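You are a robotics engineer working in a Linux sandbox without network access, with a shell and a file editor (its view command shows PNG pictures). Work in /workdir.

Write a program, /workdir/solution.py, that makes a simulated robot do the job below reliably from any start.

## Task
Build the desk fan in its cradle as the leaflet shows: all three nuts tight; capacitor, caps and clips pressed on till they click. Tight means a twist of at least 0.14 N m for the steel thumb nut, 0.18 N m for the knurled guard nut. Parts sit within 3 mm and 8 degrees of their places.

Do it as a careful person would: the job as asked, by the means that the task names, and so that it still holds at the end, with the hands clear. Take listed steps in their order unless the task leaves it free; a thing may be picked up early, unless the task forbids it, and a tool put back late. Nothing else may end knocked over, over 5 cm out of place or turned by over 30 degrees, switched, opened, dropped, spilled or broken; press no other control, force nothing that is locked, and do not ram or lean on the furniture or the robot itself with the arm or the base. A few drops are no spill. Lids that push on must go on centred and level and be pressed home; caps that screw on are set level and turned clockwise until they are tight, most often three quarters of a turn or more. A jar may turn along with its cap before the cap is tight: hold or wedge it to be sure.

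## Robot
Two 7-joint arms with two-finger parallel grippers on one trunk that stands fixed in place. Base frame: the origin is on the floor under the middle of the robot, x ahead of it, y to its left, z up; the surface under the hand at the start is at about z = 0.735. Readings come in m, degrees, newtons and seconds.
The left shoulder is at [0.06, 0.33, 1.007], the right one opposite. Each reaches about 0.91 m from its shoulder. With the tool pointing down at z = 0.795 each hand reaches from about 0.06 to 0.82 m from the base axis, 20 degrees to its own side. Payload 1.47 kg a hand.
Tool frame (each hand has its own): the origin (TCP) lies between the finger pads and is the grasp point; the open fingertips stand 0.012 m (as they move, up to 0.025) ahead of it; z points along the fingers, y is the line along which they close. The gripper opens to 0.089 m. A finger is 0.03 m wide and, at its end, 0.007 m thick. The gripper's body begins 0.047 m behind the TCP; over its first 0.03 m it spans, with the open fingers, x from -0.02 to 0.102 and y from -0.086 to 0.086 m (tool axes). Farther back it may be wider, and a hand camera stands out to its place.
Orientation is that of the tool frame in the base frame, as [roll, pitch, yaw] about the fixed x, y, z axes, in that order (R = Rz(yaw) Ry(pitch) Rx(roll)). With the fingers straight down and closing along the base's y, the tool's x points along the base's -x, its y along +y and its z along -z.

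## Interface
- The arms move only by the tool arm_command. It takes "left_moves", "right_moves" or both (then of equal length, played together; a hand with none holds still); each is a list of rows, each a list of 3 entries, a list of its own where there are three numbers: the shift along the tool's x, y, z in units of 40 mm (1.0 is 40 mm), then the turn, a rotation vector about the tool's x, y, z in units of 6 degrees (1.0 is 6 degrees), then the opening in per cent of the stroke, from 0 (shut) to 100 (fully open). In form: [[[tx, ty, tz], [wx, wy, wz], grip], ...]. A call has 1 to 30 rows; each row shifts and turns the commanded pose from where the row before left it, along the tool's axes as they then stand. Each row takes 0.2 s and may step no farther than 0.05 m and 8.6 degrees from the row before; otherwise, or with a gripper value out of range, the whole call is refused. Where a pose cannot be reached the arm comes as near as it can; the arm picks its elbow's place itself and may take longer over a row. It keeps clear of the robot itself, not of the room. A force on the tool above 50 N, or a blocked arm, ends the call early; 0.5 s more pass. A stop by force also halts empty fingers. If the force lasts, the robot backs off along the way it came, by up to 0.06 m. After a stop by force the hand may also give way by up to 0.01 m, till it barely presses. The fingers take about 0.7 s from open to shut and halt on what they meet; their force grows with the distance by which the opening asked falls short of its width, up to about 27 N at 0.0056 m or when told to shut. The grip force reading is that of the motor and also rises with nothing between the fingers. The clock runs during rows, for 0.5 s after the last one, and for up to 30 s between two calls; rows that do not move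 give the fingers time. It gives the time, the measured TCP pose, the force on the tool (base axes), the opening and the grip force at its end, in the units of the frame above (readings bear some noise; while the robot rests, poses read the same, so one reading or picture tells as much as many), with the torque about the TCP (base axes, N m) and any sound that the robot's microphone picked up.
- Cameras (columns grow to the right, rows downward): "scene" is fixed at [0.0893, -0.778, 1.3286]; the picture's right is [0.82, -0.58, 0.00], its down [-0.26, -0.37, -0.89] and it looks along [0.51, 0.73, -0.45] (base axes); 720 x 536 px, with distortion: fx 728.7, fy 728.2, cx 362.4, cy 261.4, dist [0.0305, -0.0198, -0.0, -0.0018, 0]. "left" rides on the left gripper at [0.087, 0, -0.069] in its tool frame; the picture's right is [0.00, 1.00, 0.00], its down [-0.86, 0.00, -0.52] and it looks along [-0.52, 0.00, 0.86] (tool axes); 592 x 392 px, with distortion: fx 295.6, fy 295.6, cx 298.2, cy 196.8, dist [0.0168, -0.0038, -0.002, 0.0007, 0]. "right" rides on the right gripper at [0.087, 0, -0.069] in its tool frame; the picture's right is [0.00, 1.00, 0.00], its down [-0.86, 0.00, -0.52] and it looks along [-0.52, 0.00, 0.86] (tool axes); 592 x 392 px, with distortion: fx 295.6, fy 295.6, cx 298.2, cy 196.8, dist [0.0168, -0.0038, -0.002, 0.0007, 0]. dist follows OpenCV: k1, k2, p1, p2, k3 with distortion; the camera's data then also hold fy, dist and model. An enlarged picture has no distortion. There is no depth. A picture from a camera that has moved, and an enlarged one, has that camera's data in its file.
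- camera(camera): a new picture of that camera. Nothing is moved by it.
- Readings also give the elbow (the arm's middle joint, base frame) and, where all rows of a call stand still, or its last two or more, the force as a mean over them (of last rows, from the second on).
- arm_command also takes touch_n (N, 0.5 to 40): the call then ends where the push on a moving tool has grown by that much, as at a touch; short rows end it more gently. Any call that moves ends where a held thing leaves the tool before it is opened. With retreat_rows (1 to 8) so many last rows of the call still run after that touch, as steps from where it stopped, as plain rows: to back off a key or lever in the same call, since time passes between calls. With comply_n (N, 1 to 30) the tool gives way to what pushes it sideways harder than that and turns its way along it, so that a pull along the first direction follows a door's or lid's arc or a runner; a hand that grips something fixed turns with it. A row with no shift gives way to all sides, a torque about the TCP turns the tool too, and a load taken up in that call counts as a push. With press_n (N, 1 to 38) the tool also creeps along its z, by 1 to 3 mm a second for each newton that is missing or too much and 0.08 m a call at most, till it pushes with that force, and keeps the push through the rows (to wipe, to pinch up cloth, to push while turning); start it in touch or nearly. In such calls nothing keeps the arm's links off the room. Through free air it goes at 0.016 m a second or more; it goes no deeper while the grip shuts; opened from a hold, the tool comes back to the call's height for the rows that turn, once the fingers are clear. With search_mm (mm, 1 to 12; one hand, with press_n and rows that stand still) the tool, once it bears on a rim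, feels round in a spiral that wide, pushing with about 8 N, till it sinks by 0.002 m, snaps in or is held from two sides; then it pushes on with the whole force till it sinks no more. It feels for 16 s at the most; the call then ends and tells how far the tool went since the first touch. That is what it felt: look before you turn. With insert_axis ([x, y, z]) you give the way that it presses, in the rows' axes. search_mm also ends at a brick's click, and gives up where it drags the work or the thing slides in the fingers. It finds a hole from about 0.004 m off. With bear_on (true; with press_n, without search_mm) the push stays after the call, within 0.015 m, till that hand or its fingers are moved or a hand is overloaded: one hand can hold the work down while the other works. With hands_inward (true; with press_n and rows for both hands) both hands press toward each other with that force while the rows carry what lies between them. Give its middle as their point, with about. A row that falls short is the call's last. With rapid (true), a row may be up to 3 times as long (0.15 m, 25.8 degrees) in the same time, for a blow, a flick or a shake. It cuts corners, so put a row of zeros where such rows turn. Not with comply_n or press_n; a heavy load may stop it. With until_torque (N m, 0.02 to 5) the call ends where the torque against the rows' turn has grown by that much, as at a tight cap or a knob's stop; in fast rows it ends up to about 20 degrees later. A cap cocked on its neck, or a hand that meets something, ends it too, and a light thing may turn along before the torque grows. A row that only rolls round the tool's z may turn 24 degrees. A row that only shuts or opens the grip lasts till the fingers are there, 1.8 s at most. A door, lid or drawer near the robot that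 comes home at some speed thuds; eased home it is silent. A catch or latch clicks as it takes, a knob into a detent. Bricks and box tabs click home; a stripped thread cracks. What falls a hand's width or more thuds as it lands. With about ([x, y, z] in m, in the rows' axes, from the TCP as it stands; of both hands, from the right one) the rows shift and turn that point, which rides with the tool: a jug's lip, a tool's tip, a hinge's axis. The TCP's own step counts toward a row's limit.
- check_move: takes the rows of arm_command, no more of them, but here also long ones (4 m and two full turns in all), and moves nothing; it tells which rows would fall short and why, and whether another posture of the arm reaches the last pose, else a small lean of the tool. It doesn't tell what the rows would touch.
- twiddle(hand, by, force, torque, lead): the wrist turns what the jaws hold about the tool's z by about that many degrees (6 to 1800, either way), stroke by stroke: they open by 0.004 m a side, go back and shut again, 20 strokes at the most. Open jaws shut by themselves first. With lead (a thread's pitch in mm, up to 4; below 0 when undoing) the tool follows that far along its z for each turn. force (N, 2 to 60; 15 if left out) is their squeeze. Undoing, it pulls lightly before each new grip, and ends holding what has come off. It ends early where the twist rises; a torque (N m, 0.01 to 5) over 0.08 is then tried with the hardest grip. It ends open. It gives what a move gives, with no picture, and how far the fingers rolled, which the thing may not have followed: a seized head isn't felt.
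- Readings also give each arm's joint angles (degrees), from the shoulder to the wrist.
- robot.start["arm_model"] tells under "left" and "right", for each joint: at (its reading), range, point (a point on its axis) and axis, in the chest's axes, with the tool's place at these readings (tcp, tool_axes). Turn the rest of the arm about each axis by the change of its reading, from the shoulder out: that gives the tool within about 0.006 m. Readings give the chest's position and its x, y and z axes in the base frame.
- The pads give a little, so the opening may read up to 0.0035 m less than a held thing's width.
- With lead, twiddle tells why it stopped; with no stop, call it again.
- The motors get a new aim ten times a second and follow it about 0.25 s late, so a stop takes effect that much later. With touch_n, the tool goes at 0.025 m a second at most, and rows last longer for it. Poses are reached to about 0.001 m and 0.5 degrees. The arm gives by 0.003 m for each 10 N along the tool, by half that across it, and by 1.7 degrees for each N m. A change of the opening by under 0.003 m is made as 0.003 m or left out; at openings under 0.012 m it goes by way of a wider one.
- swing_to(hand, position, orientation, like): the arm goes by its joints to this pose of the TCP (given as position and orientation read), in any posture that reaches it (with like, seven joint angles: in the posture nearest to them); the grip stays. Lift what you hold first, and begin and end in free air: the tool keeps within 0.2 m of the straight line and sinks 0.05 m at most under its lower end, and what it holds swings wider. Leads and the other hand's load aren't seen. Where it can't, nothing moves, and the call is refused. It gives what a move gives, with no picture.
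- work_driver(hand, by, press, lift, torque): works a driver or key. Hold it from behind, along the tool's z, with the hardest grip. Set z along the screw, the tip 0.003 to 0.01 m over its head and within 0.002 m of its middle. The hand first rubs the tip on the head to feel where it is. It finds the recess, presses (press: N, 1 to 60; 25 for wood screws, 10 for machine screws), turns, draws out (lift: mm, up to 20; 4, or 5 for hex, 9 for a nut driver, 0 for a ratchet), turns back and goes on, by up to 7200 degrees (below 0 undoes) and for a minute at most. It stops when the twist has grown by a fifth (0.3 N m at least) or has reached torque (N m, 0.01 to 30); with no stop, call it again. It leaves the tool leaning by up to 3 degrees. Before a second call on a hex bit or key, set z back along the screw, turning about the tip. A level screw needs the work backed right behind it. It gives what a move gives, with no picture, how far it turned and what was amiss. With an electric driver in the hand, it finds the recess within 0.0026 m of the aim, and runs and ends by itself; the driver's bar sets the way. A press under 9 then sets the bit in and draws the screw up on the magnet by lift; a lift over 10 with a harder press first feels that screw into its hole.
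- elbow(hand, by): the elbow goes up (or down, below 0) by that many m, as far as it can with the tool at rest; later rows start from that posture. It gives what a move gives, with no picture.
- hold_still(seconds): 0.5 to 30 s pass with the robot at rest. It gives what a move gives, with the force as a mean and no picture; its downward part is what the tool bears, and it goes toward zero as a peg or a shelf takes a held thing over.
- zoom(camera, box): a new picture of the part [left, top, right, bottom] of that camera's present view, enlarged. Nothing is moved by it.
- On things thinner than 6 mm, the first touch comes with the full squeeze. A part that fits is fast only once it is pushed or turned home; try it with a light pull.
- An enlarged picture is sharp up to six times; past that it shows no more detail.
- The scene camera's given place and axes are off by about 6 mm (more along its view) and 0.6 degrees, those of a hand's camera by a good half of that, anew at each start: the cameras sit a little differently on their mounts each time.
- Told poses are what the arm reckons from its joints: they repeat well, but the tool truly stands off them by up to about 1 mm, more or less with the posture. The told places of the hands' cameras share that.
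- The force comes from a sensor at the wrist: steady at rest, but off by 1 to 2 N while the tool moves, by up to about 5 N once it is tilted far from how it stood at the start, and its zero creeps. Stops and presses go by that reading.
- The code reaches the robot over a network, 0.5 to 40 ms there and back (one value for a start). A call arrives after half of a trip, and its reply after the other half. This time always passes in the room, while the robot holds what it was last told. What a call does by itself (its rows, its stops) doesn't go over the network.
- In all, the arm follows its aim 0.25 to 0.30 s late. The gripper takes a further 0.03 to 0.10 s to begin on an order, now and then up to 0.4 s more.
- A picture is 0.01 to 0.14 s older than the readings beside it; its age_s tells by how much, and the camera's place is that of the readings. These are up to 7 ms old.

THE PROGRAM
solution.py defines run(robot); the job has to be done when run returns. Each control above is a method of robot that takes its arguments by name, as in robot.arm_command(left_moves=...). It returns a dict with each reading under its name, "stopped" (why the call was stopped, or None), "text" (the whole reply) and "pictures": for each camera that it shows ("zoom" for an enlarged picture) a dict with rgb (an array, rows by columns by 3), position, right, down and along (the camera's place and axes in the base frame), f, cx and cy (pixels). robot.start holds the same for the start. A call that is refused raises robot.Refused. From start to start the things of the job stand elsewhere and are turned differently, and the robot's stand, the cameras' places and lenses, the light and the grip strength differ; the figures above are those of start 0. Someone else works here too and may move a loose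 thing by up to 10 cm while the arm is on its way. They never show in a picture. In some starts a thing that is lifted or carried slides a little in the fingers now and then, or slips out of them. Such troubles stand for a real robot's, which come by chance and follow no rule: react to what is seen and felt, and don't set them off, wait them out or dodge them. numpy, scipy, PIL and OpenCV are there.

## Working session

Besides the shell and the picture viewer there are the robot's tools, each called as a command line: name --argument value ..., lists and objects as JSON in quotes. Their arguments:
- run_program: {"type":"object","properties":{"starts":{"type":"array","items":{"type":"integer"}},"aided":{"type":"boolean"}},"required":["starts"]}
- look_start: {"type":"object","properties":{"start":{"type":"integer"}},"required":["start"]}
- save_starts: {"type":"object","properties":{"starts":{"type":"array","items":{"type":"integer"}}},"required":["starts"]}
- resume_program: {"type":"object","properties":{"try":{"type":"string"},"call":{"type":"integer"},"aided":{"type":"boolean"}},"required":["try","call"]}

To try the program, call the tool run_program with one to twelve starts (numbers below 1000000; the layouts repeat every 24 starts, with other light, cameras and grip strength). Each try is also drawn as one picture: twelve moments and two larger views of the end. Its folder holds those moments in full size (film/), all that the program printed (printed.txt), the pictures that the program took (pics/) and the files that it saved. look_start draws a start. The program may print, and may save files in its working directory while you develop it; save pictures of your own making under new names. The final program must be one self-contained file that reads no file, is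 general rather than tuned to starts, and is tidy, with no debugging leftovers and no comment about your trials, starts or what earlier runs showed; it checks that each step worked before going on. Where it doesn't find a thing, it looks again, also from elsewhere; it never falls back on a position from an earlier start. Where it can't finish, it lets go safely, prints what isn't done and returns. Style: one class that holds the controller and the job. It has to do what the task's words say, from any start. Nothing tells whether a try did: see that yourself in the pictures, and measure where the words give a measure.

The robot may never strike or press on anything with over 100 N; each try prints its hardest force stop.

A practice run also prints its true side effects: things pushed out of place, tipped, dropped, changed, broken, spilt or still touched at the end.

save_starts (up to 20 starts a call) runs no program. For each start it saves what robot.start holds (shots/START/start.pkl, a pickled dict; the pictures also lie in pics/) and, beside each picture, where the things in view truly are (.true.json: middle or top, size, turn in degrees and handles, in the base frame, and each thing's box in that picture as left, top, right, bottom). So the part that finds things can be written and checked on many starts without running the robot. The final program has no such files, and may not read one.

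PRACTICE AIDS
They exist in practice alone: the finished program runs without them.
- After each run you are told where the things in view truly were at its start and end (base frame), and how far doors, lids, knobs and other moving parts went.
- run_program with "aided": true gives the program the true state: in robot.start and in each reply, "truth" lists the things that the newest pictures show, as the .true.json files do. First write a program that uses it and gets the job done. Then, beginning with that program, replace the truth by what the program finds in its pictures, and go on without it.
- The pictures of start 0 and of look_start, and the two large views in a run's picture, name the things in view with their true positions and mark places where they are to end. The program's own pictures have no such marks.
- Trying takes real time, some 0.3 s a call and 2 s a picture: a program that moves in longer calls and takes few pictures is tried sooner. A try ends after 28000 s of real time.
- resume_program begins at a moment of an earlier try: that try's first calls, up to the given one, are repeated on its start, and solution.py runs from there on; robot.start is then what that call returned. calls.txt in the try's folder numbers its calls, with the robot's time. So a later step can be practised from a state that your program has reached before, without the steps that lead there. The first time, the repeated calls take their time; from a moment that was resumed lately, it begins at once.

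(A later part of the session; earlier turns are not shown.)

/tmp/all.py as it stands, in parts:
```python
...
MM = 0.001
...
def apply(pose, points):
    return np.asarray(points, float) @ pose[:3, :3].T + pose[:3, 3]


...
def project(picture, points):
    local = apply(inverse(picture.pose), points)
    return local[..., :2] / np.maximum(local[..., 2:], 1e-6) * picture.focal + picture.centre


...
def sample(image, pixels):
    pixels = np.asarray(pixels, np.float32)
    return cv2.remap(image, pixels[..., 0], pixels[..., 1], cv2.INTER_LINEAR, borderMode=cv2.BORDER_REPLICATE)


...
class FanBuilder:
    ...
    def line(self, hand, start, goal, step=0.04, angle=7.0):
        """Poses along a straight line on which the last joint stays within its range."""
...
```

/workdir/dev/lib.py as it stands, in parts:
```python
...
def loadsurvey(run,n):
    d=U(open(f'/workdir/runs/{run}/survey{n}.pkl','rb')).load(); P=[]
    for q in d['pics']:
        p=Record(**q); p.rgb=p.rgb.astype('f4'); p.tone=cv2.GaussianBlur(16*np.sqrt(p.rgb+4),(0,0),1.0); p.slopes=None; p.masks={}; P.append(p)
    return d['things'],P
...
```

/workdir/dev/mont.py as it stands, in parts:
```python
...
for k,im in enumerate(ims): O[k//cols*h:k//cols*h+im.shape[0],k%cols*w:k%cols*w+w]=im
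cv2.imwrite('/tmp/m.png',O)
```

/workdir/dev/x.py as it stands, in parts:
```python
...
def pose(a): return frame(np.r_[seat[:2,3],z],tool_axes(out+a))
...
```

```bash
cd /workdir && cat src/b_shape.py src/c_hand.py; cat dev/lib.py dev/ed.py dev/mk; cat dev/pl.py
```

```text
# ---------------------------------------------------------------- solid models

def circle(radius, z, spacing=3.0, at=(0, 0), least=8):
    angle = np.linspace(0, 2 * np.pi, int(least + 2 * np.pi * radius / spacing), endpoint=False)
    return np.c_[at[0] + radius * np.cos(angle), at[1] + radius * np.sin(angle), np.full(len(angle), z)]


def shell(outline, at=(0, 0)):
    """Points on the surface that a (radius, height) outline sweeps."""
    return np.vstack([circle(*place, at=at) for a, b in zip(outline, outline[1:])
                      for place in np.linspace(a, b, int(2 + np.linalg.norm(np.subtract(a, b)) / 4))])


def lathe(outline, bore=0.0, bevel=0.0, at=(0, 0)):
    """A turned piece from its (radius, height) outline, with a bore bevelled at both ends."""
    low, high = outline[0][1], outline[-1][1]
    rims = list(outline)
    if bore:
        rims += [(bore, high - bevel), (bore, low + bevel)]
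        rims += [(bore + bevel, high), (bore + bevel, low)] if bevel else []
    points = np.vstack([circle(*rim, at=at, least=24) for rim in rims])
    tangents = np.cross(UP, points - [*at, 0])
    walls, tubes = [], []
    for (r0, z0), (r1, z1) in zip(outline, outline[1:]):
        if z1 > z0:
            tubes.append((*at, bore, min(r0, r1), z0, z1))
        if z1 - z0 > 2.9 and r0 == r1:
            walls += [(*at, r0, z) for z in np.linspace(z0, z1, int(5.3 + (z1 - z0) / 2.5))[1:-1]]
    return dict(points=points, tangents=tangents / np.linalg.norm(tangents, axis=1, keepdims=True),
                walls=walls, tubes=tubes, skin=shell([(bore, low), *outline, (bore, high)], at))


def hoop(radius, z, at=(0, 0)):
    """A round edge that hides nothing."""
    points = circle(radius, z, at=at, least=24)
    return dict(points=points, tangents=np.cross(UP, points - [*at, 0]) / radius)


def lines(ends):
    """Straight edges that hide nothing."""
    points, tangents = [], []
    for start, end in ends:
        step = np.subtract(end, start)
        count = int(2.1 + np.linalg.norm(step) / 2.5)
        points.append(start + np.outer((np.arange(count) + 0.5) / count, step))
        tangents.append(np.tile(step / np.linalg.norm(step), (count, 1)))
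    return dict(points=np.vstack(points), tangents=np.vstack(tangents))


def rectangle(x0, x1, y0, y1, z):
    corners = [(x0, y0, z), (x1, y0, z), (x1, y1, z), (x0, y1, z)]
    return [(corners[k], corners[k - 1]) for k in range(4)]


def crate(x0, x1, y0, y1, z0, z1, spacing=4.0):
    """Points on the faces of a box."""
    steps = [np.linspace(a, b, int(2 + (b - a) / spacing)) for a, b in ((x0, x1), (y0, y1), (z0, z1))]
    grid = np.stack(np.meshgrid(*steps), -1).reshape(-1, 3)
    return grid[np.any((grid == (x0, y0, z0)) | (grid == (x1, y1, z1)), axis=1)]


def block(x0, x1, y0, y1, z0, z1):
    low, high = (rectangle(x0, x1, y0, y1, z) for z in (z0, z1))
    return dict(lines(low + high + [(a[0], b[0]) for a, b in zip(low, high)]),
                boxes=[(x0, y0, z0, x1, y1, z1)], skin=crate(x0, x1, y0, y1, z0, z1))


def both_ways(x0, x1, *rest):
    return block(x0, x1, *rest), block(-x1, -x0, *rest)


def solid(*pieces):
    """Joins pieces into one shape in m, without the edges that lie buried in another piece."""
    shape = Record()
    for key, width in (("points", 3), ("tangents", 3), ("walls", 4), ("tubes", 6), ("boxes", 6), ("skin", 3)):
        rows = np.vstack([np.reshape(piece.get(key, []), (-1, width)) for piece in pieces])
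        setattr(shape, key, rows if key == "tangents" else rows * MM)
    keep = []
    for piece in (piece for piece in pieces if "points" in piece):
        height = piece["points"][:, 2]
        points = piece["points"] + np.outer(np.sign((height.min() + height.max()) / 2 - height), 0.05 * UP)
        buried = np.zeros(len(points), bool)
        for other in (other for other in pieces if other is not piece):
            for x, y, bore, radius, z0, z1 in other.get("tubes", []):
                out = np.hypot(points[:, 0] - x, points[:, 1] - y)
                buried |= (out > bore + 0.1) & (out < radius - 0.1) & (points[:, 2] > z0) & (points[:, 2] < z1)
            for box in other.get("boxes", []):
                buried |= np.all((points > box[:3]) & (points < box[3:]), axis=1)
        keep.append(~buried)
    keep = np.concatenate(keep)
    shape.points, shape.tangents = shape.points[keep], shape.tangents[keep]
    shape.middle = np.array([0, 0, shape.skin[:, 2].max() / 2])
    shape.radius = np.linalg.norm(shape.skin - shape.middle, axis=1).max()
    return shape


def hidden(shape, points, eye, shrink=0.15 * MM):
    """Which points the shape hides from the eye, all in the shape's own frame."""
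    ray = eye - points
    ray[np.abs(ray) < 1e-9] = 1e-9
    covered = np.zeros(len(points), bool)
    if len(shape.tubes):
        x, y, bore, radius, z0, z1 = shape.tubes.T
        cuts = [(z - points[:, 2:]) / ray[:, 2:] for z in (z0 + shrink, z1 - shrink)]
        enter, leave = np.maximum(np.minimum(*cuts), 0), np.minimum(np.maximum(*cuts), 1)
        px, py, rx, ry = points[:, :1] - x, points[:, 1:2] - y, ray[:, :1], ray[:, 1:2]
        nearest = np.clip(-(px * rx + py * ry) / (rx ** 2 + ry ** 2), enter, leave)
        near, first, last = ((px + t * rx) ** 2 + (py + t * ry) ** 2 for t in (nearest, enter, leave))
        covered |= np.any((leave > enter) & (near < (radius - shrink) ** 2)
                          & (np.maximum(first, last) > (bore + shrink * (bore > 0)) ** 2), axis=1)
    enter, leave = 0.0, 1.0
    for axis in range(3):
        cuts = [(side - points[:, axis, None]) / ray[:, axis, None]
                for side in (shape.boxes[:, axis] + shrink, shape.boxes[:, axis + 3] - shrink)]
        enter, leave = np.maximum(enter, np.minimum(*cuts)), np.minimum(leave, np.maximum(*cuts))
    return covered | np.any(enter < leave, axis=1)


def inside(shape, points):
    """Which points lie well inside a shape."""
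    return hidden(shape, points, points + 1e-6, shrink=MM)


def edges(shape, eye, thin=1):
    """The edge points that the eye sees and their directions, with the flanks of round pieces."""
    points, tangents = [shape.points], [shape.tangents]
    x, y, radius, z = shape.walls.T
    towards = np.arctan2(eye[1] - y, eye[0] - x)
    spread = np.arccos(np.minimum(radius / np.maximum(np.hypot(eye[0] - x, eye[1] - y), 1e-9), 1))
    for angle in (towards + spread, towards - spread):
        points.append(np.c_[x + radius * np.cos(angle), y + radius * np.sin(angle), z])
        tangents.append(np.tile(UP, (len(z), 1)))
    points, tangents = np.vstack(points)[::thin], np.vstack(tangents)[::thin]
    seen = ~hidden(shape, points, eye)
    return points[seen], tangents[seen]


# ---------------------------------------------------------------- arm and hand

STROKE = 0.0887
WRIST_BACK, WRIST_SIDE, ARM_LENGTH = 0.247, 0.076, 0.642
PAD = 15 * MM
CAMERA = frame((0.08665, 0, -0.0696), turn([0, -31.15, 0]) @ turn(90 * UP))


def tip_reach(width):
    """How far the fingertips stand ahead of the TCP at an opening."""
    return np.interp(width / MM, [0, 11, 22, 31, 40, 51, 62, 75, 89],
                     [24.6, 25.1, 25.1, 24.8, 24.1, 22.8, 20.7, 17.2, 12.3]) * MM


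@cache
def hand_boxes(width):
    """The hand as boxes (low corner, high corner) in the tool frame; the two pads come first."""
    half, tip = width / MM / 2, tip_reach(width) / MM
    finger = [(15, half, half + 7, tip - 40, tip), (9, half + 7, half + 13, tip - 45, tip - 8),
              (15, half, half + 19, -47, tip - 37), (8, half, half + 34, -60, tip - 47),
              (8, half, half + 51, -85, tip - 59)]
    boxes = [(-x, min(s * y0, s * y1), z0, x, max(s * y0, s * y1), z1)
             for x, y0, y1, z0, z1 in finger for s in (-1, 1)]
    boxes += [(-27, -53, -90, 27, 53, -45), (-40, -53, -300, 40, 53, -90), (-57, -16, -121, -27, 16, -81),
              (74, -16, -101, 104, 16, -65), (90, -16, -101, 113, 16, -76), (27, -7, -130, 90, 7, -85)]
    return np.array(boxes) * MM


def finger_shape(width):
    """The fingers as a shape that hides things from the hand's camera."""
    return Record(tubes=[], boxes=hand_boxes(width)[:10] + np.array([-1, -0.4, -1, 1, 0.4, 0.6]) * MM)


def box_distance(boxes, points):
    """How far the nearest of the points is from each box; zero where one lies inside it."""
    square = sum((line - np.clip(line, boxes[:, axis, None], boxes[:, axis + 3, None])) ** 2
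                 for axis, line in enumerate(np.ascontiguousarray(points.T)))
    return np.sqrt(square.min(1, initial=1))


@cache
def hand_skin(width):
    """Points on the hand's surface, in the tool frame."""
    return MM * np.vstack([crate(*box[[0, 3, 1, 4, 2, 5]], 15) for box in hand_boxes(width) / MM])


def tool_axes(azimuth, tilt=0.0):
    """Fingers down with the camera towards the azimuth; a tilt above zero lowers the camera."""
    return turn(azimuth * UP) @ np.diag([1.0, -1.0, -1.0]) @ turn([0, -tilt, 0])


def facing(point, azimuth, tilt, distance):
    """The tool pose from which the hand's camera looks at a point."""
    axes = tool_axes(azimuth, tilt)
    return frame(point - axes @ apply(CAMERA, distance * UP), axes)


def attitude(tool):
    """A tool's lean from straight down and its azimuth with that lean taken out."""
    swing = lean(tool[:3, 2], -UP)
    return swing, bearing(turn(-swing) @ tool[:3, 0])


def wrist_line(shoulder, tool):
    return tool[..., :3, 3] - WRIST_BACK * tool[..., :3, 2] - shoulder


def stretch(shoulder, tool):
    """How long upper arm and forearm have to be together for a tool pose."""
    line = wrist_line(shoulder, tool)
    along = np.sum(line * tool[..., :3, 2], axis=-1)
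    return np.hypot(along, np.sqrt(np.sum(line ** 2, axis=-1) - along ** 2) - WRIST_SIDE)


def wrist_turn(shoulder, tool):
    """About how far the last joint stands from the middle of its range."""
    return wrap(attitude(tool)[1] - bearing(wrist_line(shoulder, tool)))


def chain(model, angles):
    """Tool pose, joint points and joint axes in the chest frame."""
    pose, points, axes = np.eye(4), [], []
    for point, axis, angle in zip(np.array(model["point"]), np.array(model["axis"]), angles - model["at"]):
        points.append(apply(pose, point))
        axes.append(pose[:3, :3] @ axis)
        spin = cv2.Rodrigues(np.radians(angle) * axis / np.linalg.norm(axis))[0]
        pose = pose @ frame(point - spin @ point, spin)
    return pose @ frame(model["tcp"], np.transpose(model["tool_axes"])), np.array(points), np.array(axes)


def solve_arm(model, goal):
    """Joint angles with the elbow up for a tool pose in the chest frame, or None."""
    shoulder, sense = np.array(model["point"][0]), np.sign(model["axis"][0][2])
    angles = np.array([sense * bearing(wrist_line(shoulder, goal)), 20, 0, 105, 0, 55,
                       -sense * wrist_turn(shoulder, goal)])
    free = [0, 1, 3, 4, 5, 6]
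    for _ in range(50):
        pose, points, axes = chain(model, angles)
        error = np.r_[goal[:3, 3] - pose[:3, 3], 0.3 * np.radians(rotation_vector(goal @ inverse(pose)))]
        if np.linalg.norm(error) < 0.5 * MM:
            low, high = np.transpose(model["range"])
            return angles if np.all((angles > low + 8) & (angles < high - 8)) else None
        jacobian = np.c_[np.cross(axes, pose[:3, 3] - points), 0.3 * axes].T[:, free]
        step = np.degrees(jacobian.T @ np.linalg.solve(jacobian @ jacobian.T + 1e-4 * np.eye(6), error))
        angles[free] += step * min(1, 15 / np.abs(step).max())
    return None




import glob,pickle,json,sys,time
open('/tmp/all.py','w').write(_src:=''.join(open(f).read() for f in sorted(glob.glob('/workdir/src/*.py')))); exec(compile(_src,'/tmp/all.py','exec'))
np.set_printoptions(precision=2,suppress=True,linewidth=170)
NAMES={'bronze bush':BUSH,'oil wick ring':RING,'motor stator':STATOR,'motor rotor':ROTOR,'thrust collar':COLLAR,'spacer sleeve':SLEEVE,'motor end bell':BELL,'rear fan guard':REAR_GUARD,'fan propeller':PROPELLER,'front fan guard':FRONT_GUARD,'steel thumb nut':NUT,'motor capacitor':CAPACITOR,'knurled guard nut':GUARD_NUT,'spinner cap':SPINNER}
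def truth(s):
    T={}
    for f in glob.glob(f'/workdir/shots/{s%24}/pics/*.true.json'):
        for t in json.load(open(f))['things']: T[(t['name'],tuple(t['centre']))]=t
    return list(T.values())
def survey(s): return [develop(p,p['hand'],p['tool'],STROKE) for p in pickle.load(open(f'/workdir/runs/008_start{s}/survey.pkl','rb'))]
def draw(p,items,name,k=1):
    im=cv2.resize(p.rgb[:,:,::-1].astype('u1'),None,fx=k,fy=k,interpolation=cv2.INTER_CUBIC)
    for shape,pose in items:
        for u in outline(p,shape,pose)[1]: cv2.circle(im,tuple(int(((a+.5)*k-.5)*16) for a in u),12,(255,0,255),-1,cv2.LINE_AA,4)
    cv2.imwrite(name,im)
def old(f):
    d=pickle.load(open(f[:-4]+'.pkl','rb')); d['rgb']=cv2.imread(f)[:,:,::-1]; h=f[-6]
    p=develop(d,h,frame(*d['tool']),d['width']); c={'l':[0.02,-1.13,-3.76,.24,.18,.17],'r':[-4.0,1.68,-2.71,-.37,.06,.14]}[h]
    p.pose=p.told@frame(np.array(c[:3])*MM,turn(c[3:])); return p
def olds(*pats): return [old(f) for p in pats for f in sorted(glob.glob(f'/workdir/runs/006_start1/{p}.png'))]
def climb(P,build,x,steps=(2,1,.5,.25),fix=()):
    """coordinate search on edge support; build(x)->(shape,pose)"""
    def sc(x,s):
        sh,T=build(Record(**x)); w=[]
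        for p in P:
            _,u,n=outline(p,sh,T)
            if len(u)>3: w.append(nearest_edges(p,u,n,max(1,s*0.6*scale(p,T[:3,3])))[1])
        return np.concatenate(w).mean()
    for s in steps:
        b=sc(x,s)
        for it in range(6):
            moved=False
            for k in x:
                if k in fix: continue
                for d in (s,-s):
                    y={**x,k:x[k]+d}; v=sc(y,s)
                    if v>b+1e-4: x,b,moved=y,v,True; break
            if not moved: break
    print(round(b,2),', '.join(f'{k}={v:.1f}' for k,v in x.items())); return x
def crop(p,k,T,name,z=3):
    draw(p,[(k.shape,T)],'/tmp/t.png',z); im=cv2.imread('/tmp/t.png'); u=(project(p,apply(T,k.shape.middle))*z).astype(int)
    im=cv2.copyMakeBorder(im,400,400,400,400,0); cv2.imwrite(name,im[u[1]+175:u[1]+625,u[0]+175:u[0]+625])
KINDS={k.name:k for k in LOOSE+[CRADLE]}
def fake(s,upto=None):
    b=FanBuilder(Record(start=pickle.load(open(f'/workdir/shots/{s}/start.pkl','rb'))))
    b.things=[Record(kind=KINDS[n],pose=T,seated=n=='cradle',ready=False,score=.5) for n,T in pickle.load(open(f'/workdir/dev/things{s}.pkl','rb'))]; b.cradle=b.things[0]; return b
class U(pickle.Unpickler):
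    def persistent_load(s,n): return KINDS[n]
def loadfit(run,n):
    d=Record(**U(open((glob.glob(f'/workdir/runs/{run}/f{n:03d}.pkl')+glob.glob(f'/workdir/runs/{run}*/f{n:03d}.pkl'))[0],'rb')).load()); p=d.pic=Record(**d.pic)
    p.rgb=p.rgb.astype('f4'); p.tone=cv2.GaussianBlur(16*np.sqrt(p.rgb+4),(0,0),1.0); p.slopes=None; p.masks={}; return d
def ck(run,n):
    b=FanBuilder.__new__(FanBuilder); b.twist=0.; b.secured=None; b.tried={h:[] for h in HANDS}; b.__dict__.update(U(open((glob.glob(f'/workdir/runs/{run}/ck_{n}.pkl')+glob.glob(f'/workdir/runs/{run}*/ck_{n}.pkl'))[0],'rb')).load()); return b
def loadsurvey(run,n):
    d=U(open(f'/workdir/runs/{run}/survey{n}.pkl','rb')).load(); P=[]
    for q in d['pics']:
        p=Record(**q); p.rgb=p.rgb.astype('f4'); p.tone=cv2.GaussianBlur(16*np.sqrt(p.rgb+4),(0,0),1.0); p.slopes=None; p.masks={}; P.append(p)
    return d['things'],P
def ortho(P,cr,name,k=1.0):
    xs=np.arange(-700,700,1/k); ys=np.arange(-380,420,1/k)
    g=np.stack(np.meshgrid(xs,ys),-1); g=np.concatenate([g*[-1,1],np.zeros(g.shape[:2]+(1,))],-1)*MM
    W=apply(cr,g); im=np.zeros(g.shape,'f4'); best=np.full(g.shape[:2],1e9)
    for p in P:
        u=project(p,W); ok=np.all((u>2)&(u<p.size-3),-1); d=np.linalg.norm(W-p.pose[:3,3],axis=-1); m=ok&(d<best)
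        im[m]=sample(p.rgb,u)[m]; best[m]=d[m]
    im=im[:,:,::-1].astype('u1').copy()
    for x0,x1,y0,y1,_,_ in NEIGHBOURS: cv2.rectangle(im,(int((700-x0)*k),int((y0+380)*k)),(int((700-x1)*k),int((y1+380)*k)),(0,0,255),1)
    for x in range(-600,700,100): cv2.putText(im,str(x),(int((700-x)*k)-10,12),0,.4,(0,255,255))
    for y in range(-300,420,100): cv2.putText(im,str(y),(0,int((y+380)*k)),0,.4,(0,255,255))
    cv2.imwrite(name,im)
def repic(q):
    p=Record(**q); p.rgb=p.rgb.astype('f4'); p.tone=cv2.GaussianBlur(16*np.sqrt(p.rgb+4),(0,0),1.0); p.slopes=None; p.masks={}; return p
def loadhunt(run,n):
    d=Record(**U(open(f'/workdir/runs/{run}/hunt{n}.pkl','rb')).load()); d.pics=[repic(q) for q in d.pics]
    b=ck(run+'/',0); b.things=d.things; b.cradle=d.things[0]; d.b=b; return d
def rel(b,p): return (apply(inverse(b.cradle.pose),p)*1000).round()
def sub(p,a,b):
    p='/workdir/'+(p if '/' in p else __import__('glob').glob(f'src/{p}_*',root_dir='/workdir')[0]); s=open(p).read(); assert a in s,(p,a); open(p,'w').write(s.replace(a,b))
def cut(p,a,z,b):
    p='/workdir/'+(p if '/' in p else __import__('glob').glob(f'src/{p}_*',root_dir='/workdir')[0]); s=open(p).read(); i=s.index(a); j=s.index(z,i+1) if z else len(s); open(p,'w').write(s[:i]+b+s[j:])
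#!/bin/bash
# dev/mk [last] [run-dir checkpoint[:first]] [extra]
cd /workdir; cat src/*.py dev/tail.py > solution.py; python3 -m py_compile solution.py || exit 1
python3 - "$@" <<'P'
import sys,json,re
a=sys.argv[1:]; c={}
if a: c['last']=int(a[0])
if len(a)>2:
    k=a[2].split(':')
    c['ck']=f'/workdir/runs/{a[1]}/ck_{k[0]}.pkl'; c['first']=int(k[-1])
    print(re.findall(f'== checkpoint {k[0]} call.*',open(f'/workdir/runs/{a[1]}/log.txt').read()))
if len(a)>3: c['extra']=a[3]
import os
c.update(json.loads(os.environ.get('CFG','{}')))
open('/workdir/solution.py','a').write(f'_CFG = {c!r}\n')
P
exec(open('/workdir/dev/lib.py').read())
def dry(b,name):
    t0=time.time(); out=[]
    def take(thing,plan): b.errand=thing; b.working=plan.hand; b.p=plan
    def set_down(hand,goal,opening):
        t=b.errand; out.append(f'<{t.kind.name[:9]} {hand[0]}{b.p.way.tilt} {slant(t.pose):.0f}>{slant(goal):.0f}>'); t.pose=goal
    b.take,b.set_down=take,set_down
    for st in JOB:
        for _ in range(3):
            b.lay_out(); th=b.part_for(st,b.things)
            if th is None: out.append('MISSING '+st.kind.name); b.things.append(Record(kind=st.kind,pose=b.cradle.pose@st.seat,seated=True)); break
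            p=b.plan_step(st,th,th.pose,b.things)
            if p: break
            try:
                if not th.ready: out.append('room:'); b.make_room(st,th)
            except RuntimeError: break
            th.ready=False
        if th is None: continue
        out.append(f'{p.hand[0]}{p.way.tilt}/{p.cost:.0f}' if p else 'FAIL '+st.kind.name); th.pose,th.seated=b.cradle.pose@st.seat,True
        if p: b.working=p.hand
    print(name,f'{time.time()-t0:.0f}s',' '.join(out),flush=True)
for a in sys.argv[1:]:
    if '_' in a: b=ck(a+'/../'+a,0) if 0 else ck(a+'/',0)
    else: b=fake(int(a))
    b.lift=lambda h:None
    for t in b.things: t.ready=False
    dry(b,a)
```

```bash
cd /workdir && ls runs | tail -30; ls runs/030_start47 | grep -v '^f[0-9]' | head -60; cat dev/tail.py
```

```text
024_start1
025_start26
025_start30
025_start33
025_start37
026_start38
026_start39
026_start41
026_start42
027_start28
027_start29
027_start31
027_start43
027_start44
027_start45
027_start46
027_start54
028_start48
028_start49
028_start56
028_start58
029_start58
030_start47
030_start51
030_start53
030_start55
030_start59
030_start60
030_start64
030_start78
calls.txt
ck_0.pkl
ck_1.pkl
ck_2.pkl
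ck_3.pkl
ck_4.pkl
ck_5.pkl
ck_6.pkl
film
film.png
hunt1.pkl
hunt10.pkl
hunt11.pkl
hunt12.pkl
hunt13.pkl
hunt14.pkl
hunt15.pkl
hunt16.pkl
hunt17.pkl
hunt18.pkl
hunt19.pkl
hunt2.pkl
hunt20.pkl
hunt21.pkl
hunt22.pkl
hunt23.pkl
hunt24.pkl
hunt25.pkl
hunt26.pkl
hunt27.pkl
hunt28.pkl
hunt29.pkl
hunt3.pkl
hunt30.pkl
hunt31.pkl
hunt32.pkl
hunt33.pkl
hunt34.pkl
hunt35.pkl
hunt36.pkl
hunt37.pkl
hunt38.pkl
hunt39.pkl
hunt4.pkl
hunt40.pkl
hunt41.pkl
hunt42.pkl
hunt43.pkl
hunt44.pkl
hunt45.pkl
hunt46.pkl
hunt47.pkl
hunt48.pkl
hunt49.pkl
hunt5.pkl
hunt50.pkl
hunt51.pkl
hunt52.pkl
hunt53.pkl
hunt54.pkl


# ======== dev tail
import pickle, json, os, time, traceback
cv2.setNumThreads(1)
np.set_printoptions(precision=1, suppress=True, linewidth=200)
_log = open('log.txt', 'w', buffering=1)
def L(*a): _log.write(' '.join(f'{x:.2f}' if isinstance(x, float) else str(x) for x in a) + '\n')
_K = {k.name: k for k in LOOSE + [CRADLE]}
class Spy:
    def __init__(s, r, n=0): s.r, s.n, s.start, s.Refused = r, n, r.start, r.Refused
    def __getattr__(s, name):
        def call(**kw):
            s.n += 1
            out = getattr(s.r, name)(**kw)
            if out.get('truth') and name == 'zoom': _T.append(out['truth'])
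            if name not in ('zoom', 'camera', 'check_move'):
                h = kw.get('hand') or ('left' if 'left_moves' in kw else 'right')
                opt = {k: v for k, v in kw.items() if k not in ('left_moves', 'right_moves', 'like', 'position', 'orientation', 'hand', 'insert_axis')}
                extra = {k: v for k, v in out.items() if k not in ('text', 'pictures', 'truth', 'clock', 'stopped', 'chest position', 'chest axes', 'stops so far') and not k.startswith(('left', 'right', 'stopped'))}
                L(f'    #{s.n}', name[:5], h[0], len(kw.get(h + '_moves', [])), opt or '', 't', out['clock'], np.array(out[h + '_position']) * 1000, 'F', out[h + '_contact_force'], 'T', out[h + '_ft_torque'][2], 'az', round(out[h + '_orientation'][2]), 'j3', round(out[h + '_joint angles'][2]), 'w', round(out[h + '_width'] * 1000, 1), out[h + '_gripper_force'], (out['stopped'] or '').replace('it sank and bears again, or is held from two sides', 'SANK').replace('the force on the tool changed by as much as was asked', 'TOUCH').split('; the commanded')[0], extra or '')
                if name == 'twiddle': L('      ', ' | '.join(x for x in out['text'].split('\n') if not x.startswith(('left_', 'right_', 'chest', 'clock'))))
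            elif out.get('heard'): L('HEARD in zoom', out['heard'])
            return out
        return call
class P(pickle.Pickler):
    def persistent_id(s, o): return o.name if isinstance(o, Record) and hasattr(o, 'spot') else None
class U(pickle.Unpickler):
    def persistent_load(s, n): return _K[n]
def checkpoint(b, name):
    for t in b.things: t.__dict__.pop('picture', None)
    d = {k: v for k, v in b.__dict__.items() if k not in ('robot', 'setbacks')}; d['n'] = b.robot.n
    P(open(f'ck_{name}.pkl', 'wb')).dump(d); L(f'== checkpoint {name} call {b.robot.n}')
_fit, _count, _B = fit, [0], [None]
def fit(pictures, shape, pose, freedom, reach=3.0, others=(), **kw):
    show = kw.pop('show', 0); out, sup = show or _fit(pictures, shape, pose, freedom, reach, others, **kw); kw['show'] = show
    if traceback.extract_stack()[-2].name not in ('likeness', 'hunt', '_ret', '<listcomp>', '<genexpr>', 'missing') or kw.pop('show', 0):
        ax = kw.get('axes', np.eye(3)); kind = next((k for k in _K.values() if k.shape is shape), None); _count[0] += 1
        pv = apply(inverse(pose), kw['pivot']) if kw.get('pivot') is not None else shape.middle
        rel = apply(inverse(_B[0].cradle.pose), out[:3, 3]) * 1000
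        L(f'  fit{_count[0]}', next(f.name for f in traceback.extract_stack()[::-1] if f.name not in ('fit', 'refit', 'best_fit', '_wu')), kind and kind.name, 'sup', float(sup), 'col', float(colour_share(pictures, kind, out, others)) if kind else '', 'd', (apply(out, pv) - apply(pose, pv)) @ ax * 1000, rotation_vector(out @ inverse(pose)) @ ax, 'at', rel, 'slant', float(slant(out)))
        p = pictures[-1]; im = p.rgb[:, :, ::-1].astype('u1').copy()
        for u in outline(p, shape, out, others)[1]: cv2.circle(im, tuple(int(a * 16) for a in u), 14, (255, 0, 255), -1, cv2.LINE_AA, 4)
        cv2.imwrite(f'f{_count[0]:03d}.jpg', im)
        P(open(f'f{_count[0]:03d}.pkl', 'wb')).dump(dict(pic={k: (v.astype('u1') if k == 'rgb' else v) for k, v in p.__dict__.items() if k not in ('tone', 'slopes', 'masks')}, kind=kind, pose=pose, out=out, others=[Record(kind=o.kind, pose=o.pose) for o in others], cradle=_B[0].cradle.pose))
    return out, sup
_best_fit = best_fit
def best_fit(pictures, shape, poses, *a, **k): return fit(pictures, shape, poses[0], *a, **k, show=_best_fit(pictures, shape, poses, *a, **k))
_weigh = FanBuilder.weigh_up
def _wu(self, hand):
    t = self.load[hand]; h0 = t.held; t0 = time.time(); out = _weigh(self, hand); d = difference(h0, t.held)
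    if not out or np.abs(d).max() > 2.5: L('  SLID', t.kind.name, out, float(t.support), d, f'{time.time() - t0:.0f}s')
    return out
FanBuilder.weigh_up = _wu
def _wrap(name, show):
    f = getattr(FanBuilder, name)
    def g(self, *a, **k):
        t0 = time.time(); out = f(self, *a, **k); L(' ', name, f'{time.time() - t0:.0f}s', *show(self, a, out)); return out
    setattr(FanBuilder, name, g)
_wrap('insert', lambda b, a, o: ['height', b.height(a[1].hand) * 1000])
_wrap('plan_relay', lambda b, a, o: [a[1].kind.name, o and (o.goal[:2, 3] * 1000, round(slant(o.goal)))])
_wrap('calibrate', lambda b, a, o: [a[0], o[:3, 3] * 1000, float(bearing(o[:3, 0])), b.mount[a[0]][:3, 3] * 1000, rotation_vector(b.mount[a[0]]).round(2).tolist()])
_ns = [0]
def _stock(b, a, o):
    _ns[0] += 1
    P(open(f'survey{_ns[0]}.pkl', 'wb')).dump(dict(things=b.things, pics=[{k: (v.astype('u1') if k == 'rgb' else v) for k, v in p.__dict__.items() if k not in ('tone', 'slopes', 'masks')} for p in a[0]]))
    return ['; '.join(f'{t.kind.name} {t.score:.2f} {(centre(t)[:2] * 1000).round()} {slant(t.pose):.0f}' for t in b.things if not t.seated)]
_wrap('take_stock', _stock)
_T = []
def _dump(ps): return [{k: (v.astype('u1') if k == 'rgb' else v) for k, v in p.__dict__.items() if k not in ('tone', 'slopes', 'masks')} for p in ps]
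_nh = [0]; _hunt = FanBuilder.hunt
def _h(self, pictures, kind, places):
    t0 = time.time(); out = _hunt(self, pictures, kind, places); _nh[0] += 1
    P(open(f'hunt{_nh[0]}.pkl', 'wb')).dump(dict(things=self.things, pics=_dump(pictures), kind=kind, places=places, out=out, truth=_truth(self, kind), lost=self.__dict__.get('_lost')))
    L(f'  hunt{_nh[0]}', kind.name, len(pictures), f'{time.time() - t0:.0f}s', '; '.join(f'{t.score:.2f} {(apply(inverse(self.cradle.pose), centre(t)) * 1000).round()} s{slant(t.pose):.0f}' for t in out[:3]))
    return out
FanBuilder.hunt = _h
def _truth(b, kind):
    word = {'rear guard': 'rear', 'front guard': 'front', 'guard nut': 'guard nut', 'guard clip': 'clip', 'badge cap': 'badge', 'spinner cap': 'spinner'}.get(kind.name, kind.name.split()[-1])
    if kind is NUT: word = 'thumb nut'
    seen = {}
    for T in _T:
        for t in (T['things'] if isinstance(T, dict) else T):
            if word in t['name'] and all(np.linalg.norm(centre(o) - t['centre']) > 0.008 for o in b.things if o.kind is kind): seen = t
    return seen
_retrieve = FanBuilder.retrieve
def _ret(self, kind, pictures, *a):
    n = len(self.things); _retrieve(self, kind, pictures, *a)
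    got = self.things.pop() if len(self.things) > n else None; t = _truth(self, kind)
    L('  RETRIEVE', kind.name, got and ((apply(inverse(self.cradle.pose), centre(got)) * 1000).round(), round(slant(got.pose)), round(float(got.score), 2)), 'TRUE', t and ((apply(inverse(self.cradle.pose), t['centre']) * 1000).round(), t.get('tilt'), t.get('yaw')))
    tilt = t and t.get('tilt', 0)
    if t and _cfg.get('help') and (not got or np.linalg.norm(centre(got) - t['centre']) > 0.006 or min(abs(slant(got.pose) - tilt), abs(180 - slant(got.pose) - tilt) + 999 * (not reversible(kind))) > 15):
        c = np.array(t['centre']) + (TABLE - 0.735) * UP; close = self.circle_round(c, max(kind.shape.radius + 0.012, 0.03)); others = self.others(Record(pose=frame(c)))
        R = [turn(tilt * heading(a)) @ turn(y * UP) for a in range(0, 360, 15)[:1 + 99 * (5 < tilt < 175)] for y in range(0, kind.period or 1, 10)]
        S = best_seeds(close, kind, [frame(c - r @ kind.shape.middle, r) for r in R], np.zeros((1, 3)), 1.5 * MM)[:6]
        pose, sup = max([fit(close, kind.shape, s, [2, 2, 2, 3, 3, 8], 3, others) for s in S], key=lambda r: r[1])
        _nh[0] += 1; got = loose(kind, pose, sup); self.read_label(close, got)
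        P(open(f'hunt{_nh[0]}.pkl', 'wb')).dump(dict(things=self.things, pics=_dump(close), kind=kind, places=[c], out=[got], truth=t))
        L(f'  HELPED hunt{_nh[0]}', float(sup), round(slant(got.pose)))
    if got: self.things.append(got)
FanBuilder.retrieve = _ret
_recover = FanBuilder.recover
def _rec(self, step):
    _T.clear(); self._lost = self.errand and self.errand.pose; _recover(self, step)
FanBuilder.recover = _rec
_play = FanBuilder.play; _rng = np.random.default_rng(); _drops = {}
def _pl(self, hand, rows, **options):
    load = self.load[hand]
    if load and _cfg.get('drop') and len(JOB) - len(self.steps_left()) >= _cfg.get('from', 0) and load.kind.name not in _cfg.get('spare', '') and not options and self.opening[hand] == 0 and all(np.ndim(r) for r in rows) and _drops.get(id(self.steps_left()[0]), 0) < _cfg.get('most', 1):
        near = [np.linalg.norm((r @ load.held - self.cradle.pose)[:2, 3]) < 0.04 + load.kind.shape.radius for r in rows]
        hits = [k for k in range(len(rows)) if _rng.random() < _cfg['drop'] * (1 + _cfg.get('near', 0) * near[k])]
        if hits:
            k = hits[0]; key = id(self.steps_left()[0]); _drops[key] = _drops.get(key, 0) + 1
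            L('  DROP', load.kind.name, 'at', (apply(inverse(self.cradle.pose), (rows[k] @ load.held)[:3, 3]) * 1000).round(), 'row', k, 'of', len(rows))
            part, steps, before = rows[:k + 3], [], self.aim[hand]
            for j, row in enumerate(part + [part[-1]] * 2):
                st = inverse(before) @ row; before = row
                steps.append([(st[:3, 3] / 0.04).tolist(), (rotation_vector(st) / 6).tolist(), 100 * (load.width + 0.008) / STROKE if j >= k else 0.0])
            while steps: self.note(self.robot.arm_command(**{hand + '_moves': steps[:30]})); steps = steps[30:]
            self.aim[hand] = before; self.load[hand] = None; _play(self, hand, [shifted(before, 0.01 * UP)]); load.pose = before @ load.held
            raise RuntimeError(f'the {load.kind.name} was dropped on purpose')
    return _play(self, hand, rows, **options)
FanBuilder.play = _pl
_print = print
def print(*a): L('PRINT', *a); _print(*a)
_take = FanBuilder.take
def _t(self, thing, o):
    L(' take', thing.kind.name, centre(thing) * 1000, (o.hand, round(float(o.cost), 1), o.way.tilt, o.way.offset, float(o.way.floor * 1000), 'open', round(o.opening * 1000), 'az', round(attitude(thing.pose @ o.grip)[1]), round(attitude(o.goal @ o.grip)[1])))
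    return _take(self, thing, o)
FanBuilder.take = _t
_persist = FanBuilder.persist
def _p(self, step):
    i = next(k for k, s in enumerate(JOB) if s is step)
    if i < _cfg.get('first', 0) or i >= _cfg.get('last', 99): return
    if not _cfg.get('ck') and i == 0: checkpoint(self, 0)
    L('STEP', i, step.kind.name, 'clock', self.reading['clock'], 'real', round(time.time() - _t0))
    try: _persist(self, step)
    except RuntimeError as e:
        if not _cfg.get('skip') or among(step.kind, STATOR, ROTOR, BELL): raise
        L('SKIPPED', e); self.empty_hand(); t = self.part_for(step, self.things)
        if t: self.things = [o for o in self.things if o is not t]
        self.things.append(Record(kind=step.kind, pose=self.cradle.pose @ step.seat, seated=True)); self.errand = None
    checkpoint(self, i + 1)
FanBuilder.persist = _p
def run(robot):
    global _cfg, _t0
    cfg = _cfg = _CFG; _t0 = time.time()
    if cfg.get('ck'):
        d = U(open(cfg['ck'], 'rb')).load(); b = FanBuilder.__new__(FanBuilder); n = d.pop('n'); b.setbacks = (RuntimeError, ValueError, robot.Refused); b.secured = b.way_out = None; b.tried = {h: [] for h in HANDS}; b.twist = 0.0; b.__dict__.update(d); b.robot = Spy(robot, n); b.tool = {}; b.note(robot.start if 'left_position' in robot.start else b.reading)
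        b.get_bearings = lambda: b.__dict__.pop('get_bearings')
    else: b = FanBuilder(Spy(robot))
    _B[0] = b
    try:
        if cfg.get('extra'): exec(open(cfg['extra']).read(), dict(globals(), b=b))
        else: b.build()
    except Exception:
        L(traceback.format_exc()); _print(traceback.format_exc()[-300:])
    L('END clock', b.reading['clock'], 'real', round(time.time() - _t0))
```

```bash
cd /workdir && cat > /tmp/lf.py <<'E'
exec(open('/workdir/dev/lib.py').read())
ims=[]
for r in ['030_start47','030_start53','030_start55','030_start59','030_start60','030_start64','028_start48','028_start49']:
    things,P=loadsurvey(r,1); cr=things[0].pose
    k=3; xs=np.arange(-260,260,1/k); ys=np.arange(-240,-180,1/k)
    g=np.stack(np.meshgrid(xs,ys),-1); g=np.concatenate([g,np.zeros(g.shape[:2]+(1,))],-1)*MM
    W=apply(cr,g); im=np.zeros(g.shape,'f4'); best=np.full(g.shape[:2],1e9)
    for p in P:
        u=project(p,W); ok=np.all((u>2)&(u<p.size-3),-1); d=np.linalg.norm(W-p.pose[:3,3],axis=-1); m=ok&(d<best)
        im[m]=sample(p.rgb,u)[m]; best[m]=d[m]
    im=im[:,:,::-1].astype('u1').copy()
    for y in (-220,-210,-200):
        for x in range(0,1560,130): cv2.line(im,(x,(y+240)*k),(x+20,(y+240)*k),(0,0,255),1)
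    cv2.putText(im,r+str(cr[:2,3].round(3)),(5,170),0,.5,(0,255,255))
    ims.append(im)
cv2.imwrite('/tmp/m.png',np.vstack(ims))
E
OMP_NUM_THREADS=1 python3 /tmp/lf.py
```

```text
(no output)
```

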